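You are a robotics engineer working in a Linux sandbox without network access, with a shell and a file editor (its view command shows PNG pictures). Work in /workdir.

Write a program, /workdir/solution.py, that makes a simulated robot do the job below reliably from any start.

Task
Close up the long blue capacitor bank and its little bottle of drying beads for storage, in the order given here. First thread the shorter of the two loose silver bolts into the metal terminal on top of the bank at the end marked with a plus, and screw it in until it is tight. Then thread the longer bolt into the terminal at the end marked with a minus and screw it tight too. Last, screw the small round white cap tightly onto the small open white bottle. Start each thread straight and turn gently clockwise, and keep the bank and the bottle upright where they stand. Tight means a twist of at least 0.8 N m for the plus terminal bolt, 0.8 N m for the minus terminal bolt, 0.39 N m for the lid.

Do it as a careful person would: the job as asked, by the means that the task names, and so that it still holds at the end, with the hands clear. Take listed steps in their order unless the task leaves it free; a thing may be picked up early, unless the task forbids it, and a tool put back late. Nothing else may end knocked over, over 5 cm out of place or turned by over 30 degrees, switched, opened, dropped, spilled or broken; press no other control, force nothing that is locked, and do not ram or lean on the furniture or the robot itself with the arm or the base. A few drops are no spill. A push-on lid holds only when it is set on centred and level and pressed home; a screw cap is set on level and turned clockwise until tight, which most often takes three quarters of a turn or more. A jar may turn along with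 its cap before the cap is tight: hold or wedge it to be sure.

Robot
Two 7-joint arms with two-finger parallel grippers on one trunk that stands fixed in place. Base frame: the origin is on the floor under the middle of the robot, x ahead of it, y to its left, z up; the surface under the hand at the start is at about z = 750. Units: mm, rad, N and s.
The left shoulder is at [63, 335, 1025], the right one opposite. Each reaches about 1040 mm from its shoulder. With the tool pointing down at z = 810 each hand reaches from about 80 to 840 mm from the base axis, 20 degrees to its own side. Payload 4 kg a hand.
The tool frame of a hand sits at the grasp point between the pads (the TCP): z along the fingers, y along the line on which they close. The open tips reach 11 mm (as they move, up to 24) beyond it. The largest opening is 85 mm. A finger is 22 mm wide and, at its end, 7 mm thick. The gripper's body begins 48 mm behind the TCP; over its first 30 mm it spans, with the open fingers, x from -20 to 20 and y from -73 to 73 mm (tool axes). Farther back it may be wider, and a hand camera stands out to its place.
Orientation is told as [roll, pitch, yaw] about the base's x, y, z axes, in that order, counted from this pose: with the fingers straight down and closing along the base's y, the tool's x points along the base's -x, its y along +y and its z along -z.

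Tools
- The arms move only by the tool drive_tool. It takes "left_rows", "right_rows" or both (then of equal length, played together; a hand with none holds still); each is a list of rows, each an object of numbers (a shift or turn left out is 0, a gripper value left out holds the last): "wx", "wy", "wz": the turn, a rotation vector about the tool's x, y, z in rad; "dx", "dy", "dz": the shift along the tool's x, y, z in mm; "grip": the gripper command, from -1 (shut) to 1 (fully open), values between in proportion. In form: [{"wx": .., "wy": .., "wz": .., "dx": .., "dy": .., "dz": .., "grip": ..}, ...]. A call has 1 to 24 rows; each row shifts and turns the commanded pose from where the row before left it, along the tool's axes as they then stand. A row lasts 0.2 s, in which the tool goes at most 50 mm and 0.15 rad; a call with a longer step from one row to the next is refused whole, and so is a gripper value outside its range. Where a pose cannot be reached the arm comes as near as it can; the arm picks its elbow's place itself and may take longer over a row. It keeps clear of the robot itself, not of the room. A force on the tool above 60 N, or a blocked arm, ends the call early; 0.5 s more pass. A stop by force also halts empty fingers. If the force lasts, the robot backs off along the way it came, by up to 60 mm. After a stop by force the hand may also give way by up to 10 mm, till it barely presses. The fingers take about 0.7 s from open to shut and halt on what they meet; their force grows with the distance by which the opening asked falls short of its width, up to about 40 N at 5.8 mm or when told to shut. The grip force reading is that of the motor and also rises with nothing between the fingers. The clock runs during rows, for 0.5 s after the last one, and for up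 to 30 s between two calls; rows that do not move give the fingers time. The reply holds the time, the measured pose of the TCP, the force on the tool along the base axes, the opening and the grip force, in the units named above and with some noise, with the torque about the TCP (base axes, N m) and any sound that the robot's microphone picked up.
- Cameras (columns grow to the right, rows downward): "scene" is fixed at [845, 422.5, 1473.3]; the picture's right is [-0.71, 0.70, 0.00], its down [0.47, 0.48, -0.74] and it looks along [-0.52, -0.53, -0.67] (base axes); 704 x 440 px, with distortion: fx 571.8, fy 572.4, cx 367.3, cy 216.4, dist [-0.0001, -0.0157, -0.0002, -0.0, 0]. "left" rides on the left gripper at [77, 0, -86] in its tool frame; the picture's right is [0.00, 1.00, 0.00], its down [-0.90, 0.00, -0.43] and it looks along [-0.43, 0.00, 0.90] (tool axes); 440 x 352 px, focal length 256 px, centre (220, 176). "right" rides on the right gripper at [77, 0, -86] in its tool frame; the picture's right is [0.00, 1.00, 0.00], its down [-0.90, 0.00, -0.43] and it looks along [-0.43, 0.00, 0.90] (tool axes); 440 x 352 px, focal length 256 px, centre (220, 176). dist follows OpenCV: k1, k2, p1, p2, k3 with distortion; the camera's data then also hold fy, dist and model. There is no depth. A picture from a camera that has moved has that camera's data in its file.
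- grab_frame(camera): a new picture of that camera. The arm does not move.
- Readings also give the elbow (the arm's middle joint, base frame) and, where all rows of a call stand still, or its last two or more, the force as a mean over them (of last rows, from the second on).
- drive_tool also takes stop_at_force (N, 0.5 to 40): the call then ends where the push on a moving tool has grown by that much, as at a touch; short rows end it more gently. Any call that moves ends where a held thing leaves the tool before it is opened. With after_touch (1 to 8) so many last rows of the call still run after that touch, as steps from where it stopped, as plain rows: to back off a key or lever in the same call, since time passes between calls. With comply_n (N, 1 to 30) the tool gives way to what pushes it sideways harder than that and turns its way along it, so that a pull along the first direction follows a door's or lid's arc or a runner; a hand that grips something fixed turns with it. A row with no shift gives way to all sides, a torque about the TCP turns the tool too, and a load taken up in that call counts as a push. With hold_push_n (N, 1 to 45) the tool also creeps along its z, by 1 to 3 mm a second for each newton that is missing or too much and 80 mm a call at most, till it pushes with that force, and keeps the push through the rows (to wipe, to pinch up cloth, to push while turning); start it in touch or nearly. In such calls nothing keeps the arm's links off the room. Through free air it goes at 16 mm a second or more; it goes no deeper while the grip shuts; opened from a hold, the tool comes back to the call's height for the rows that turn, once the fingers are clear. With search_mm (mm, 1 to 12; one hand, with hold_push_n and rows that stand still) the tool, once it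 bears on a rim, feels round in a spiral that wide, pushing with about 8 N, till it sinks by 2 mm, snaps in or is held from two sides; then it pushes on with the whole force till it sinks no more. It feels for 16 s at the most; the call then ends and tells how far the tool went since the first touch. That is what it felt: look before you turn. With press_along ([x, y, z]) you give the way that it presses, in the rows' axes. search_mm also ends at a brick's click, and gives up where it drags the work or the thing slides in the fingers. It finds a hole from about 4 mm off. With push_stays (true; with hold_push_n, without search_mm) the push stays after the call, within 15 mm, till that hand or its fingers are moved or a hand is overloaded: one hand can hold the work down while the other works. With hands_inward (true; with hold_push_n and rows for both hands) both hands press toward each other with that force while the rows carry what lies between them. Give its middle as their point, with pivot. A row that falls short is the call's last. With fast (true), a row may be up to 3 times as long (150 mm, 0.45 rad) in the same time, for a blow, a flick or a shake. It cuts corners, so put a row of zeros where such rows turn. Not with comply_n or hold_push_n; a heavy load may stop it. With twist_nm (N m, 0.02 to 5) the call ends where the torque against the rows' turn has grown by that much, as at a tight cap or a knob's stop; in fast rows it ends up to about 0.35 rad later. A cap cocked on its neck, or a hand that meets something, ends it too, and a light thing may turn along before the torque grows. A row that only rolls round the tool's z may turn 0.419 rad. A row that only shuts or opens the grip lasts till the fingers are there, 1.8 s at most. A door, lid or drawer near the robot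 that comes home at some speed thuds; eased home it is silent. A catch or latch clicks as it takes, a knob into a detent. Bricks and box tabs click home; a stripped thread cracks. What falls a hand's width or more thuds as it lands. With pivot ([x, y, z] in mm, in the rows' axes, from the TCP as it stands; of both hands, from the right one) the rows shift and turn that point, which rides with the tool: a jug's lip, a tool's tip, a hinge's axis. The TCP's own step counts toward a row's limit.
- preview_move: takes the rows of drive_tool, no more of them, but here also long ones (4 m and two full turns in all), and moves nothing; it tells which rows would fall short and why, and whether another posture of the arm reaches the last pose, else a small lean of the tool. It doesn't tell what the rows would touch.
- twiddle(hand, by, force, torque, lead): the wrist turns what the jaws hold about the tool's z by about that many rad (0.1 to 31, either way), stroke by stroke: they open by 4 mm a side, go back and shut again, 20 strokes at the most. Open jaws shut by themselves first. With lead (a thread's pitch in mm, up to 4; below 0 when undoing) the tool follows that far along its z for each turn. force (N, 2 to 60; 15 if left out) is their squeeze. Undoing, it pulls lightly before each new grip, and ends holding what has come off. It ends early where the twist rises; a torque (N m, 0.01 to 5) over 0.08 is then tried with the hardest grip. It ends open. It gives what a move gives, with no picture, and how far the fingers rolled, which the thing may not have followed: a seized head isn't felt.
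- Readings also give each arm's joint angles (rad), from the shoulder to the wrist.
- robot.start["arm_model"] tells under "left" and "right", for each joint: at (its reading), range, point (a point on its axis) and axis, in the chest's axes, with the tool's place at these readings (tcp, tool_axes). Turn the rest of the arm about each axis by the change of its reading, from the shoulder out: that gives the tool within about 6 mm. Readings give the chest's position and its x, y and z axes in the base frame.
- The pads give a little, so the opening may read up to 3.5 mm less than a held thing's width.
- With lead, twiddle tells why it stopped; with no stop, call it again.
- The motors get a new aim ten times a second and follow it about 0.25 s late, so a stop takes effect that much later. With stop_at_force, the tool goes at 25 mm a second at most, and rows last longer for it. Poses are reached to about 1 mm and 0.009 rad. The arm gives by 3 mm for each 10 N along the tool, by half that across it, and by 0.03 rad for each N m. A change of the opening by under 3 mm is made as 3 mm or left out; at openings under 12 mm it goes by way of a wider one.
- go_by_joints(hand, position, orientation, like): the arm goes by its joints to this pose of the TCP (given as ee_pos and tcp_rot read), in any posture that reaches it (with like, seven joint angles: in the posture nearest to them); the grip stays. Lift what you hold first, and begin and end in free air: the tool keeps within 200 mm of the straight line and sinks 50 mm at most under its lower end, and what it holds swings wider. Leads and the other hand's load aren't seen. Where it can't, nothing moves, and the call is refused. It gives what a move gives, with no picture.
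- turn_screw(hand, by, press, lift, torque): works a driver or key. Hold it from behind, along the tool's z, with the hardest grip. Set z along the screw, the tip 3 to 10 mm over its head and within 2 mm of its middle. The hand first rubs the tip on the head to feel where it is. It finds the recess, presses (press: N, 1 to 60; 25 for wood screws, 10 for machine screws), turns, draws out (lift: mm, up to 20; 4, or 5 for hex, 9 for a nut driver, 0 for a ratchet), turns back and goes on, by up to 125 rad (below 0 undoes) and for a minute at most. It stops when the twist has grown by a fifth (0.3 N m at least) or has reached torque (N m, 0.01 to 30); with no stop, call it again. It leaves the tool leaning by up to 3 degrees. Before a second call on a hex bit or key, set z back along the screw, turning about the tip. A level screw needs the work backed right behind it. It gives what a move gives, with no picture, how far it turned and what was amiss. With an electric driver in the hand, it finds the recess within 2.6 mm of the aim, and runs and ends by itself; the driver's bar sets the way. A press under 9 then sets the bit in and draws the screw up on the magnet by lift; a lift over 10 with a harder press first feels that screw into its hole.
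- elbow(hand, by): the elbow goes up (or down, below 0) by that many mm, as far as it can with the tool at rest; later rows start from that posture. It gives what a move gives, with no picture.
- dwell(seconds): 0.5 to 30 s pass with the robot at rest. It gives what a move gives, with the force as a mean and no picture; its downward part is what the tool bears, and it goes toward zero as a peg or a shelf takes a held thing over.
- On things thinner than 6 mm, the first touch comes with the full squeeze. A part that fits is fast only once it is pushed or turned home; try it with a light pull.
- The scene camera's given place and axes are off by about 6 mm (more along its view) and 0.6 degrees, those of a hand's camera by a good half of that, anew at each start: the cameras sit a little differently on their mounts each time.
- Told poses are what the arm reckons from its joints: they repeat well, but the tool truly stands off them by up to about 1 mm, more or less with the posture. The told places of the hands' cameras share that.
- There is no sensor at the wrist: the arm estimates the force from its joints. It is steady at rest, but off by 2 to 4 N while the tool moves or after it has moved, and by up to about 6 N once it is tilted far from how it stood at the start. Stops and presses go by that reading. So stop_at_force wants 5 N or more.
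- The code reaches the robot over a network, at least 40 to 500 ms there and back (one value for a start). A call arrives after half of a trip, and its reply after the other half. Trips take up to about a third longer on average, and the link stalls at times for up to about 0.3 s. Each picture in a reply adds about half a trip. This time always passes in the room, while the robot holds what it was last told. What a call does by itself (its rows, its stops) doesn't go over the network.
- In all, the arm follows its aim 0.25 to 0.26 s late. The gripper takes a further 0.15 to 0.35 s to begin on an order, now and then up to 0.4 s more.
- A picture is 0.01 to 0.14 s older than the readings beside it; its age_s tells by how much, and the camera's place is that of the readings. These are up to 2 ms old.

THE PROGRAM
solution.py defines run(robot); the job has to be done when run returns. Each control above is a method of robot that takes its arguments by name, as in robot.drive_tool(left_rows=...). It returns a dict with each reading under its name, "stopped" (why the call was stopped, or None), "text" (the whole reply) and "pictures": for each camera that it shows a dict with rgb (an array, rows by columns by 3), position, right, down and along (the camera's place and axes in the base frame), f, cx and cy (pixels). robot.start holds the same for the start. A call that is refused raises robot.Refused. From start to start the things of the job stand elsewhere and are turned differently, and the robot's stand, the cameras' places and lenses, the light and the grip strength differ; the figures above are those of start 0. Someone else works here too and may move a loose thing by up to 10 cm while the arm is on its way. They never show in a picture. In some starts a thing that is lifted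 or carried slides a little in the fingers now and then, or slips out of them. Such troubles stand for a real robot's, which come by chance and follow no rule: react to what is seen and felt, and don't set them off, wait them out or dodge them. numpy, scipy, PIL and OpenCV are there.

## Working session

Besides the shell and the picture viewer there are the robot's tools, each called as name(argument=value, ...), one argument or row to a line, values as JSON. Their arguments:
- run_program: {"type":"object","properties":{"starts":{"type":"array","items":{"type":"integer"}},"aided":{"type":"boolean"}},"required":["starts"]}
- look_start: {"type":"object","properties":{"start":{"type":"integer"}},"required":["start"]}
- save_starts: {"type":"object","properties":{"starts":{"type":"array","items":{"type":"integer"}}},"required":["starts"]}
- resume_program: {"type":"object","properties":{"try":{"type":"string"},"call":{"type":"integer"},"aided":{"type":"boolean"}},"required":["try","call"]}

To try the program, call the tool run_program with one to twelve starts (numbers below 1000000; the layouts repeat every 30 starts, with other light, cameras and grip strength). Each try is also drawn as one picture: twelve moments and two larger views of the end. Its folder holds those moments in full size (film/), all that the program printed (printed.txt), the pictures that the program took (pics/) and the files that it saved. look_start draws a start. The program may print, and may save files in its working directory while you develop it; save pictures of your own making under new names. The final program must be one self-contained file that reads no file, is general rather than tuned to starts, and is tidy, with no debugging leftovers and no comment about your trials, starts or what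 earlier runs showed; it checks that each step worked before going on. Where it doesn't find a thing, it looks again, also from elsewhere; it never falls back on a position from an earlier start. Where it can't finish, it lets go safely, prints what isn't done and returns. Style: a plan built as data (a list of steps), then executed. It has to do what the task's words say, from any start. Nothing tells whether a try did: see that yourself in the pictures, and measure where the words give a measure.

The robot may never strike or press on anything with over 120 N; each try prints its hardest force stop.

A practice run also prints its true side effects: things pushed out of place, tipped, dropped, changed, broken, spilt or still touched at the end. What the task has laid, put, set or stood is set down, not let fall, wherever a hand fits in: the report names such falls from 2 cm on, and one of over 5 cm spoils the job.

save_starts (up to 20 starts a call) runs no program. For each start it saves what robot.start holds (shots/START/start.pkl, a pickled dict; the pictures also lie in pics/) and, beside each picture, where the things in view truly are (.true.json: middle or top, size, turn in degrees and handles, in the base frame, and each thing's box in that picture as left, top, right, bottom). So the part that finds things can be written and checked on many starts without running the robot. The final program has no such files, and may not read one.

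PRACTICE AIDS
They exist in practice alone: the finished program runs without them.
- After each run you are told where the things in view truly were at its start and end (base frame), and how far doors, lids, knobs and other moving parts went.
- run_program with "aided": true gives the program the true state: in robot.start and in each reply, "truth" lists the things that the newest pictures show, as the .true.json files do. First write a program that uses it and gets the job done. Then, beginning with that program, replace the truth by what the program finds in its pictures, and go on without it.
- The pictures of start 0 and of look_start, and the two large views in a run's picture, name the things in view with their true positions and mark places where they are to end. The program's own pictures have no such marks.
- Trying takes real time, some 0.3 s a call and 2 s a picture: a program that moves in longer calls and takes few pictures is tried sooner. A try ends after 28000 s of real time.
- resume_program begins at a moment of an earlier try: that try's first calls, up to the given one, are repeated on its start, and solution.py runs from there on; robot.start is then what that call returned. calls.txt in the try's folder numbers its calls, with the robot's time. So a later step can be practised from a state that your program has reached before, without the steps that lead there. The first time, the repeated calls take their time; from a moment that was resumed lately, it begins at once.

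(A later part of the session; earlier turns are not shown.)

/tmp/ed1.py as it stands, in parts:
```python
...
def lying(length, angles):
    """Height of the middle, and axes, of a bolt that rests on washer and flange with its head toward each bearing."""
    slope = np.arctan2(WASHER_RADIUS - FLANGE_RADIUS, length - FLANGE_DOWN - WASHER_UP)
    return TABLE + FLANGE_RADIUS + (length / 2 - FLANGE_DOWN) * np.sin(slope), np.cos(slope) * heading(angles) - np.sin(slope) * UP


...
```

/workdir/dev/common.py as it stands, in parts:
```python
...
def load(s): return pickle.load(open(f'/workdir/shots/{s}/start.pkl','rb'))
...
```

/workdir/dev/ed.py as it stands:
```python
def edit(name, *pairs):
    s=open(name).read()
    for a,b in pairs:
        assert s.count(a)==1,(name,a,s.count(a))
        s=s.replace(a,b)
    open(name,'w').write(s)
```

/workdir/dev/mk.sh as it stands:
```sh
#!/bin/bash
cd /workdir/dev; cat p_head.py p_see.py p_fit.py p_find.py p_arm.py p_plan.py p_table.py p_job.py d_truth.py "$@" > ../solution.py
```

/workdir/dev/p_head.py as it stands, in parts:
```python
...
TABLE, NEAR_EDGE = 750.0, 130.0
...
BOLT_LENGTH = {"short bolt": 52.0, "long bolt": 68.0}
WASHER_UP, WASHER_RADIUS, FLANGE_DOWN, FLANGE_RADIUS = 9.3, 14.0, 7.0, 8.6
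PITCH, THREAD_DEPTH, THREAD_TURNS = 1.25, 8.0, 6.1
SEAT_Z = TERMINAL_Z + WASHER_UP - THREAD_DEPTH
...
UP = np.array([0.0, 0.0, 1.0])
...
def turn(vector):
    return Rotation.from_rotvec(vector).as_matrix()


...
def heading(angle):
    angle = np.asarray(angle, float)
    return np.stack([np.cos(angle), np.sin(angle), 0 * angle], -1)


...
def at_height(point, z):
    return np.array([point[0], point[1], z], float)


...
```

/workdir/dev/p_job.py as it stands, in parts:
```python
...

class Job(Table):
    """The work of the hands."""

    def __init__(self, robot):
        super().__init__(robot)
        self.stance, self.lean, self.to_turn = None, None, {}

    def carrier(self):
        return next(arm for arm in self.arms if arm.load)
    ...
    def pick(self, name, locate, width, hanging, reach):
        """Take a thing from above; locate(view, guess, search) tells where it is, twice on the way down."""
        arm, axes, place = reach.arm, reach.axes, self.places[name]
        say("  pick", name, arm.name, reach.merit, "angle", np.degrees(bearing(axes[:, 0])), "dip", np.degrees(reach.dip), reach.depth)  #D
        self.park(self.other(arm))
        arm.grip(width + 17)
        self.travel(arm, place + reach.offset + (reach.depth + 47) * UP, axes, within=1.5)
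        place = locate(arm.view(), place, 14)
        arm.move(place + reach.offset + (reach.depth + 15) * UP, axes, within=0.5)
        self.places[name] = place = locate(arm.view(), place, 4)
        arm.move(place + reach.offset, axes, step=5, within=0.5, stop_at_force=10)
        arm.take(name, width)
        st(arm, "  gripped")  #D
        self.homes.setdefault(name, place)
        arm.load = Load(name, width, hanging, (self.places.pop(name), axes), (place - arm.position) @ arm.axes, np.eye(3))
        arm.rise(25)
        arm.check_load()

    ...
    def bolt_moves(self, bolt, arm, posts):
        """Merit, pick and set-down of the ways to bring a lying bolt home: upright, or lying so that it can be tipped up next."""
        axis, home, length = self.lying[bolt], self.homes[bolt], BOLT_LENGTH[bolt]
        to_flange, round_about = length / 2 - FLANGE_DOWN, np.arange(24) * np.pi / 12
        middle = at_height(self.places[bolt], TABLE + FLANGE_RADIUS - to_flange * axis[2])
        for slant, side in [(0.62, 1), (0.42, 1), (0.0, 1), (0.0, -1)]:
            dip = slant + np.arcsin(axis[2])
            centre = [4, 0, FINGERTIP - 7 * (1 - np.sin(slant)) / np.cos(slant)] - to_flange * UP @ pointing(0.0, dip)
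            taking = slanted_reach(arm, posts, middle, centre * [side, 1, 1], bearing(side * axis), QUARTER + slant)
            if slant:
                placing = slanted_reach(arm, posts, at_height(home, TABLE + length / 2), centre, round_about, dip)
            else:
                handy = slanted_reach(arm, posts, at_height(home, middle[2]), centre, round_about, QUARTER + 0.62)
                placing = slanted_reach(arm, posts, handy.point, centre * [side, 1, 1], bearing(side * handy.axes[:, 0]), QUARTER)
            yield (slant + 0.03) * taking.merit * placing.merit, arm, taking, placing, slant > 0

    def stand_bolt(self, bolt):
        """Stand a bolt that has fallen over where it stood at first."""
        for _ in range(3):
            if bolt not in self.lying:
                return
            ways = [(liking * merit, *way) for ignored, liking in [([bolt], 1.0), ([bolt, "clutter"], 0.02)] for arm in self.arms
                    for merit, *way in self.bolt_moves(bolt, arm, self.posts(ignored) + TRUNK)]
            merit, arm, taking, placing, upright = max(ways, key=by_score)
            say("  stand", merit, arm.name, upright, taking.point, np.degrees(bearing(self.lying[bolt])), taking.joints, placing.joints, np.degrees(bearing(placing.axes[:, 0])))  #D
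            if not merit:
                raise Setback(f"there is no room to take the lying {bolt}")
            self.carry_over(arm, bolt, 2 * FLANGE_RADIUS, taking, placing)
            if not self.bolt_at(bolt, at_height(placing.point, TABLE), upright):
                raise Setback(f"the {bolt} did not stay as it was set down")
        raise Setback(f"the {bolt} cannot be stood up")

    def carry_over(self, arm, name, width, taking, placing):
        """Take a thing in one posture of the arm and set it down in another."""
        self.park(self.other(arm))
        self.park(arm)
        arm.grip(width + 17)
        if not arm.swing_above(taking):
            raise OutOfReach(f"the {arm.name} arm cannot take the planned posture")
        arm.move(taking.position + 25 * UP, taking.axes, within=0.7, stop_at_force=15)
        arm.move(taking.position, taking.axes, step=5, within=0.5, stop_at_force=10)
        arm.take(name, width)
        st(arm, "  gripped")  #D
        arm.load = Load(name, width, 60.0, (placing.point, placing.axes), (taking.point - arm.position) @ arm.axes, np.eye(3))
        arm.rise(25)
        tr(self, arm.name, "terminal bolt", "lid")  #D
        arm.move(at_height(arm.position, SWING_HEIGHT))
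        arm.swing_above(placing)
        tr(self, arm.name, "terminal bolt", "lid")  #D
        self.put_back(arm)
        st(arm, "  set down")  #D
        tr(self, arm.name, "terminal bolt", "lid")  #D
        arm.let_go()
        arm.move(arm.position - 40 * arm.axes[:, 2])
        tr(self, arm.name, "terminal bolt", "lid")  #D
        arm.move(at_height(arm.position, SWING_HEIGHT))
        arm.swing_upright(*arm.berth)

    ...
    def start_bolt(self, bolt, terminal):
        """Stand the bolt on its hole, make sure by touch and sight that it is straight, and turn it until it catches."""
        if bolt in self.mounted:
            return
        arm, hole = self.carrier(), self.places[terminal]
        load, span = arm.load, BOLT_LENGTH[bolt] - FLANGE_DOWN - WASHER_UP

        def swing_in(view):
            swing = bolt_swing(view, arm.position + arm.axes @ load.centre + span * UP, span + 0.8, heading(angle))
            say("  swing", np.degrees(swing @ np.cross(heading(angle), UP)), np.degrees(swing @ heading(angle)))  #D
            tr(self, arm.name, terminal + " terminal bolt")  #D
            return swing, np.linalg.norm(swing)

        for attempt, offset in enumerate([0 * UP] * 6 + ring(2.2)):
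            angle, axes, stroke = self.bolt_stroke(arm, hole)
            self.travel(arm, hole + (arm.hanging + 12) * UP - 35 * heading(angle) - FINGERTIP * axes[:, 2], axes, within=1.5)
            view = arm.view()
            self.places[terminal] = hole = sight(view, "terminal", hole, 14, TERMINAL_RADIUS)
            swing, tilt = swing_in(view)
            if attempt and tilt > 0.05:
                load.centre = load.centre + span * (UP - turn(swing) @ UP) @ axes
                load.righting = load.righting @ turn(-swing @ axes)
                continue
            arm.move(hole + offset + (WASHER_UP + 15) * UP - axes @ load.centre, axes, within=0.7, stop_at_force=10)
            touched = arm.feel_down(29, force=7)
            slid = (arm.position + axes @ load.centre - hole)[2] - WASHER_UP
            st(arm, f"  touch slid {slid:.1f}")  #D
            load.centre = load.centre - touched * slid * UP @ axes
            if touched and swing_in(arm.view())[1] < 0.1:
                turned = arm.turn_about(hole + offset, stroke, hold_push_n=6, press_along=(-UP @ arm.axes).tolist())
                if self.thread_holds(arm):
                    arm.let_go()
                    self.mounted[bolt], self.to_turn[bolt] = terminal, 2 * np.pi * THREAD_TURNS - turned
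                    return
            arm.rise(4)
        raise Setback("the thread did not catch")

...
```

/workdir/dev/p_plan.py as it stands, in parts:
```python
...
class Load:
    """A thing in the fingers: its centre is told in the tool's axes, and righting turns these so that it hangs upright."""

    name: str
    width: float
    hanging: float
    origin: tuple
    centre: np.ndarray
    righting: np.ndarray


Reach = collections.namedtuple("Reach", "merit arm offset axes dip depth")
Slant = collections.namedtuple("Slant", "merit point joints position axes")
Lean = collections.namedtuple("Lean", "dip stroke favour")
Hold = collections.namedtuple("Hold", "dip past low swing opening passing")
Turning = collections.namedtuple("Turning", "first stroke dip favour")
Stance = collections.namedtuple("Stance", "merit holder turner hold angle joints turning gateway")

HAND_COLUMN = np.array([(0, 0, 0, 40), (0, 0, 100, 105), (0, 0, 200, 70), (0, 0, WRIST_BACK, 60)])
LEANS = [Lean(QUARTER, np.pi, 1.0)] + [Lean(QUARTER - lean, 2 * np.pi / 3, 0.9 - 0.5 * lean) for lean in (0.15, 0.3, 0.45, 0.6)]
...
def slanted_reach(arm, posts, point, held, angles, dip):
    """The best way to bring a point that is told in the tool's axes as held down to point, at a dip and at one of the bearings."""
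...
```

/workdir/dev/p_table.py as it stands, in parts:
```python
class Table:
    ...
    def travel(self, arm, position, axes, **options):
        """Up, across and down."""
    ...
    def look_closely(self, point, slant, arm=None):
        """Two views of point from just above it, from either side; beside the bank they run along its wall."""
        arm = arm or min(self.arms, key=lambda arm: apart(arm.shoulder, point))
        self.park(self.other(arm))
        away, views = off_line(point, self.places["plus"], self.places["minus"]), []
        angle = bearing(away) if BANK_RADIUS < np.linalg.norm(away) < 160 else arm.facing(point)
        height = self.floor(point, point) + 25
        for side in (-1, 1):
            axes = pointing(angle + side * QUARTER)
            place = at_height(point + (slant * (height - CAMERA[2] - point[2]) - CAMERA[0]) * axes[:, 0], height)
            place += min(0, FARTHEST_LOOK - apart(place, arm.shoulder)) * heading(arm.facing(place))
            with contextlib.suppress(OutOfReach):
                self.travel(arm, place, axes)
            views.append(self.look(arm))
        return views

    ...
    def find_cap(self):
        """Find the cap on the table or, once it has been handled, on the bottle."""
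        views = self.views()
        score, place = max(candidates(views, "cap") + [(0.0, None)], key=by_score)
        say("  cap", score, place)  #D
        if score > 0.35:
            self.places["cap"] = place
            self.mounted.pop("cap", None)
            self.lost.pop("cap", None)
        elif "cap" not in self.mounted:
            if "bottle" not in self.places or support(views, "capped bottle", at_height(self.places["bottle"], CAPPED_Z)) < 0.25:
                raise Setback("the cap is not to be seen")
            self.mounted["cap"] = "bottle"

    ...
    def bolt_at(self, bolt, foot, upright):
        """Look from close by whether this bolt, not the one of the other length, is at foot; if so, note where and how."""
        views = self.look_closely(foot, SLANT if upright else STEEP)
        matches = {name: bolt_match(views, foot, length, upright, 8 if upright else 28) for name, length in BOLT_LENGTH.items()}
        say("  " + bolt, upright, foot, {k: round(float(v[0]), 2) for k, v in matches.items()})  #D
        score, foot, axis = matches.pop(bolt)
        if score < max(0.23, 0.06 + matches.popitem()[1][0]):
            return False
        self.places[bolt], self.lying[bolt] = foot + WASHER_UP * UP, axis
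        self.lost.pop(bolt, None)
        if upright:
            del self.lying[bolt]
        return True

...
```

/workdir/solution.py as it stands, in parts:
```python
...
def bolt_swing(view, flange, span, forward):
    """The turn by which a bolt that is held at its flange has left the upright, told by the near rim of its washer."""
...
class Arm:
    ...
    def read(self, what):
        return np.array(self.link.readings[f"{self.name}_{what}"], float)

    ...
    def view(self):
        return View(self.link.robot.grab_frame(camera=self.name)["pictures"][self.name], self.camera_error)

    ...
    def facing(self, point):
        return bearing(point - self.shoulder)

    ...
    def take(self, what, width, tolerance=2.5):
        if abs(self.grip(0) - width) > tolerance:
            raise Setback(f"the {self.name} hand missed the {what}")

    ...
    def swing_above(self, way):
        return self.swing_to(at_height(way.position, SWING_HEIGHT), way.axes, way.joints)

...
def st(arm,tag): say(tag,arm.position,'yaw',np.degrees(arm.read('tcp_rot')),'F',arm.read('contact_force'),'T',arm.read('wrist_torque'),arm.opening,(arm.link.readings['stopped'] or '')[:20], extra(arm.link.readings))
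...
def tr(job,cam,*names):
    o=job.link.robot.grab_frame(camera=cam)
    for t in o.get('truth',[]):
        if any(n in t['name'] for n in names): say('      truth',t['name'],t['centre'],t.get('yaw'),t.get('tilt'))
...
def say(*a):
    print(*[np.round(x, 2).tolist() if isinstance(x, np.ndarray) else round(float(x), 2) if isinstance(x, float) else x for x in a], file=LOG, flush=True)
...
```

View /tmp/a.png

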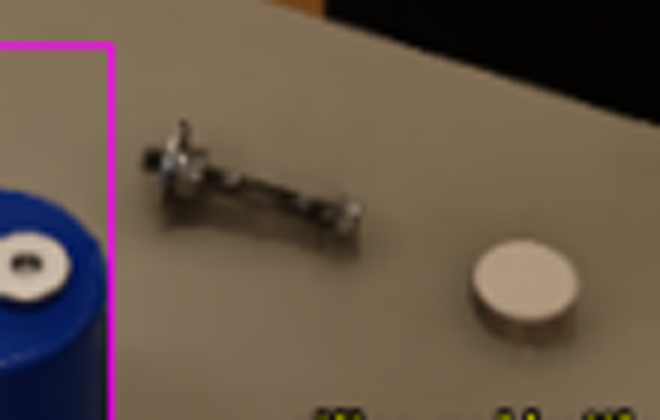

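```bash
cd /workdir/dev; python - <<'E'
from ed import edit
edit('p_head.py',('''PITCH, THREAD_DEPTH''','''BOLT_SPAN = {name: length - FLANGE_DOWN - WASHER_UP for name, length in BOLT_LENGTH.items()}
PITCH, THREAD_DEPTH'''))
edit('p_table.py',
('8 if upright else 28)','8 if upright else 45)'),
('max(0.23, 0.06 +','max(0.26, 0.08 +'),
('''< 160 else arm.facing(point)
''','''< 160 else arm.facing(point) + 0.5 * np.sin(self.surveys - 1)
'''),
('''        elif "cap" not in self.mounted:
            if "bottle" not in''','''        elif "cap" not in self.places and "cap" not in self.mounted:
            if "bottle" not in'''))
edit('p_job.py',
('''        axis, home, length = self.lying[bolt], self.homes[bolt], BOLT_LENGTH[bolt]
        to_flange, round_about = length / 2 - FLANGE_DOWN, np.arange(24) * np.pi / 12
        middle = at_height(self.places[bolt], TABLE + FLANGE_RADIUS - to_flange * axis[2])
''','''        axis, home, round_about = self.lying[bolt], self.homes[bolt], np.arange(24) * np.pi / 12
        washer = at_height(self.places[bolt] - (BOLT_LENGTH[bolt] / 2 - WASHER_UP) * axis, TABLE + WASHER_RADIUS)
'''),
('- to_flange * UP @','- BOLT_SPAN[bolt] * UP @'),
('slanted_reach(arm, posts, middle,','slanted_reach(arm, posts, washer,'),
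('slanted_reach(arm, posts, at_height(home, TABLE + length / 2), centre','slanted_reach(arm, posts, home, centre'),
('at_height(home, middle[2])','at_height(home, washer[2])'),
('self.carry_over(arm, bolt, 2 * FLANGE_RADIUS, taking, placing)','self.carry_over(arm, bolt, taking, placing, upright)'),
('''    def carry_over(self, arm, name, width, taking, placing):
        """Take a thing in one posture of the arm and set it down in another."""
''','''    def carry_over(self, arm, bolt, taking, placing, upright):
        """Take a bolt in one posture of the arm and set it down in another."""
        width = 2 * FLANGE_RADIUS
'''),
('''        arm.take(name, width)
        st(arm, "  gripped")  #D
        arm.load = Load(name, width, 60.0,''','''        arm.take(bolt, width)
        st(arm, "  gripped")  #D
        arm.load = Load(bolt, width, 60.0,'''),
('''        arm.swing_above(placing)
        tr(self, arm.name, "terminal bolt", "lid")  #D
''','''        arm.swing_above(placing)
        if upright:
            self.travel(arm, placing.position + 60 * UP, placing.axes)
            arm.load.allow_for(held_swing(arm, arm.view(), -heading(arm.angle)), arm.axes)
        tr(self, arm.name, "terminal bolt", "lid")  #D
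'''),
('''        load, span = arm.load, BOLT_LENGTH[bolt] - FLANGE_DOWN - WASHER_UP

        def swing_in(view):
            swing = bolt_swing(view, arm.position + arm.axes @ load.centre + span * UP, span + 0.8, heading(angle))
            say("  swing", np.degrees(swing @ np.cross(heading(angle), UP)), np.degrees(swing @ heading(angle)))  #D
            tr(self, arm.name, terminal + " terminal bolt")  #D
            return swing, np.linalg.norm(swing)

''','''        load = arm.load
'''),
('''            swing, tilt = swing_in(view)
            if attempt and tilt > 0.05:
                load.centre = load.centre + span * (UP - turn(swing) @ UP) @ axes
                load.righting = load.righting @ turn(-swing @ axes)
                continue
''','''            tr(self, arm.name, terminal + " terminal bolt")  #D
            if attempt and load.allow_for(held_swing(arm, view, heading(angle)), axes):
                continue
'''),
('''            if touched and swing_in(arm.view())[1] < 0.1:''','''            tr(self, arm.name, terminal + " terminal bolt")  #D
            if touched and np.linalg.norm(held_swing(arm, arm.view(), heading(angle))) < 0.1:'''),
('''class Job(Table):''','''def held_swing(arm, view, forward):
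    """The turn by which the bolt in a hand has left the upright; forward is the camera's side of it."""
    span = BOLT_SPAN[arm.load.name]
    swing = bolt_swing(view, arm.position + arm.axes @ arm.load.centre + span * UP, span + 0.8, forward)  #D
    say("  swing", np.degrees(swing @ np.cross(forward, UP)), np.degrees(swing @ forward))  #D
    return bolt_swing(view, arm.position + arm.axes @ arm.load.centre + span * UP, span + 0.8, forward)


class Job(Table):'''))
edit('p_plan.py',('''    righting: np.ndarray

''','''    righting: np.ndarray

    def allow_for(self, swing, axes):
        """Note a held bolt's swing about its flange, seen with the tool at axes; tells whether it was enough to matter."""
        if np.linalg.norm(swing) < 0.05:
            return False
        self.centre = self.centre + BOLT_SPAN[self.name] * (UP - turn(swing) @ UP) @ axes
        self.righting = self.righting @ turn(-swing @ axes)
        return True

'''))
import re
s=open('p_job.py').read().replace('"terminal bolt", "lid")  #D','"terminal bolt")  #D'); open('p_job.py','w').write(s)
E
./mk.sh; python -c "import ast;ast.parse(open('../solution.py').read())"; grep -n "def start_bolt" -A32 p_job.py; cat p_fit.py | sed -n 1,51p
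```

```text
163:    def start_bolt(self, bolt, terminal):
164-        """Stand the bolt on its hole, make sure by touch and sight that it is straight, and turn it until it catches."""
165-        if bolt in self.mounted:
166-            return
167-        arm, hole = self.carrier(), self.places[terminal]
168-        load = arm.load
169-        for attempt, offset in enumerate([0 * UP] * 6 + ring(2.2)):
170-            angle, axes, stroke = self.bolt_stroke(arm, hole)
171-            self.travel(arm, hole + (arm.hanging + 12) * UP - 35 * heading(angle) - FINGERTIP * axes[:, 2], axes, within=1.5)
172-            view = arm.view()
173-            self.places[terminal] = hole = sight(view, "terminal", hole, 14, TERMINAL_RADIUS)
174-            tr(self, arm.name, terminal + " terminal bolt")  #D
175-            if attempt and load.allow_for(held_swing(arm, view, heading(angle)), axes):
176-                continue
177-            arm.move(hole + offset + (WASHER_UP + 15) * UP - axes @ load.centre, axes, within=0.7, stop_at_force=10)
178-            touched = arm.feel_down(29, force=7)
179-            slid = (arm.position + axes @ load.centre - hole)[2] - WASHER_UP
180-            st(arm, f"  touch slid {slid:.1f}")  #D
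181-            load.centre = load.centre - touched * slid * UP @ axes
182-            tr(self, arm.name, terminal + " terminal bolt")  #D
183-            if touched and np.linalg.norm(held_swing(arm, arm.view(), heading(angle))) < 0.1:
184-                turned = arm.turn_about(hole + offset, stroke, hold_push_n=6, press_along=(-UP @ arm.axes).tolist())
185-                if self.thread_holds(arm):
186-                    arm.let_go()
187-                    self.mounted[bolt], self.to_turn[bolt] = terminal, 2 * np.pi * THREAD_TURNS - turned
188-                    return
189-            arm.rise(4)
190-        raise Setback("the thread did not catch")
191-
192-    def thread_holds(self, arm):
193-        """Pull lightly on the held bolt: it has caught if it resists rather than rises."""
194-        height = arm.position[2]
195-        st(arm, "  turned")  #D

def fit_outline(view, guess, search, a, b=None):
    """Centre and quality of the level circle or ellipse near guess; the arc toward the camera does not count."""
    patch = Patch(view, guess, search + a + 6, 0.4)
    near = np.linalg.norm(patch.points - guess, axis=-1) <= search
    angles = np.arange(12) * np.pi / 12 if b else [0.0]
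    scores = np.array([patch.outline(a, b, angle) * near for angle in angles])
    best = np.unravel_index(scores.argmax(), scores.shape)
    centre, angle, grown = patch.points[best[1:]].copy(), angles[best[0]], 0.0
    t = np.linspace(0, 2 * np.pi, 120, endpoint=False)
    for reach in (1.8, 1.2):
        rim = np.c_[a * np.cos(t), (b or a) * np.sin(t), 0 * t] @ turn(angle * UP).T
        normal = heading(angle + np.arctan2(a * np.sin(t), (b or a) * np.cos(t)))
        offsets = grown + np.linspace(-reach, reach, 41) * patch.pixel
        profile = view.colours(centre + rim[:, None] + normal[:, None] * offsets[:, None])
        slope = np.linalg.norm(np.gradient(cv2.GaussianBlur(profile, (0, 0), 3, sigmaY=1), axis=1), axis=-1)
        edge = slope.argmax(1)
        hidden = normal @ (view.place - centre) > 0.12 * (view.place[2] - centre[2]) + 0.25 * apart(view.place, centre)
        used = (edge > 3) & (edge < 37) & ~hidden
        if used.sum() < 20:
            return centre, 0.0
        model = np.c_[normal[:, :2], np.ones(len(t)), np.cross(rim, normal)[:, 2]][used]
        prior = np.array([0.0, 0.0, 1.0, 1.0])
        fit = least_squares(lambda x: np.r_[model @ x - offsets[edge[used]], prior * x],
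                            np.zeros(4), loss="cauchy", f_scale=0.2 * patch.pixel)
        centre[:2] += fit.x[:2]
        grown, angle = fit.x[2], angle + fit.x[3]
    agreeing = (abs(fit.fun[:-4]) < 0.35 * patch.pixel).sum() / (~hidden).sum()
    return centre, agreeing * ramp(scores.max(), 0.1, 0.25)


def sight(view, what, guess, search, *half_axes):
    """Centre of a round or oval thing that should be near guess."""
    centre, quality = fit_outline(view, guess, search, *half_axes)
    say("  sight", what, centre, "off", (centre - guess)[:2], quality)  #D
    if quality < 0.3:
        raise Setback(f"the {what} is not where it was")
    return centre


def mount_error(views, centres):
    """The camera's mounting error from several sightings of one point, and the misfit left."""
    pixels = [view.project(centre) for view, centre in zip(views, centres)]

    def misfit(x):
        seen = [View(view.picture, x[:6]).on_plane(pixel, centres[0][2])[:2] for view, pixel in zip(views, pixels)]
        return np.r_[np.ravel(seen - x[6:]), x[:3] / 25, x[3:6] / 0.05]

    fit = least_squares(misfit, np.r_[np.zeros(6), centres[0][:2]], loss="soft_l1", f_scale=0.3, x_scale="jac")
    return fit.x[:6], at_height(fit.x[6:], centres[0][2]), abs(fit.fun[:-6]).max()
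```

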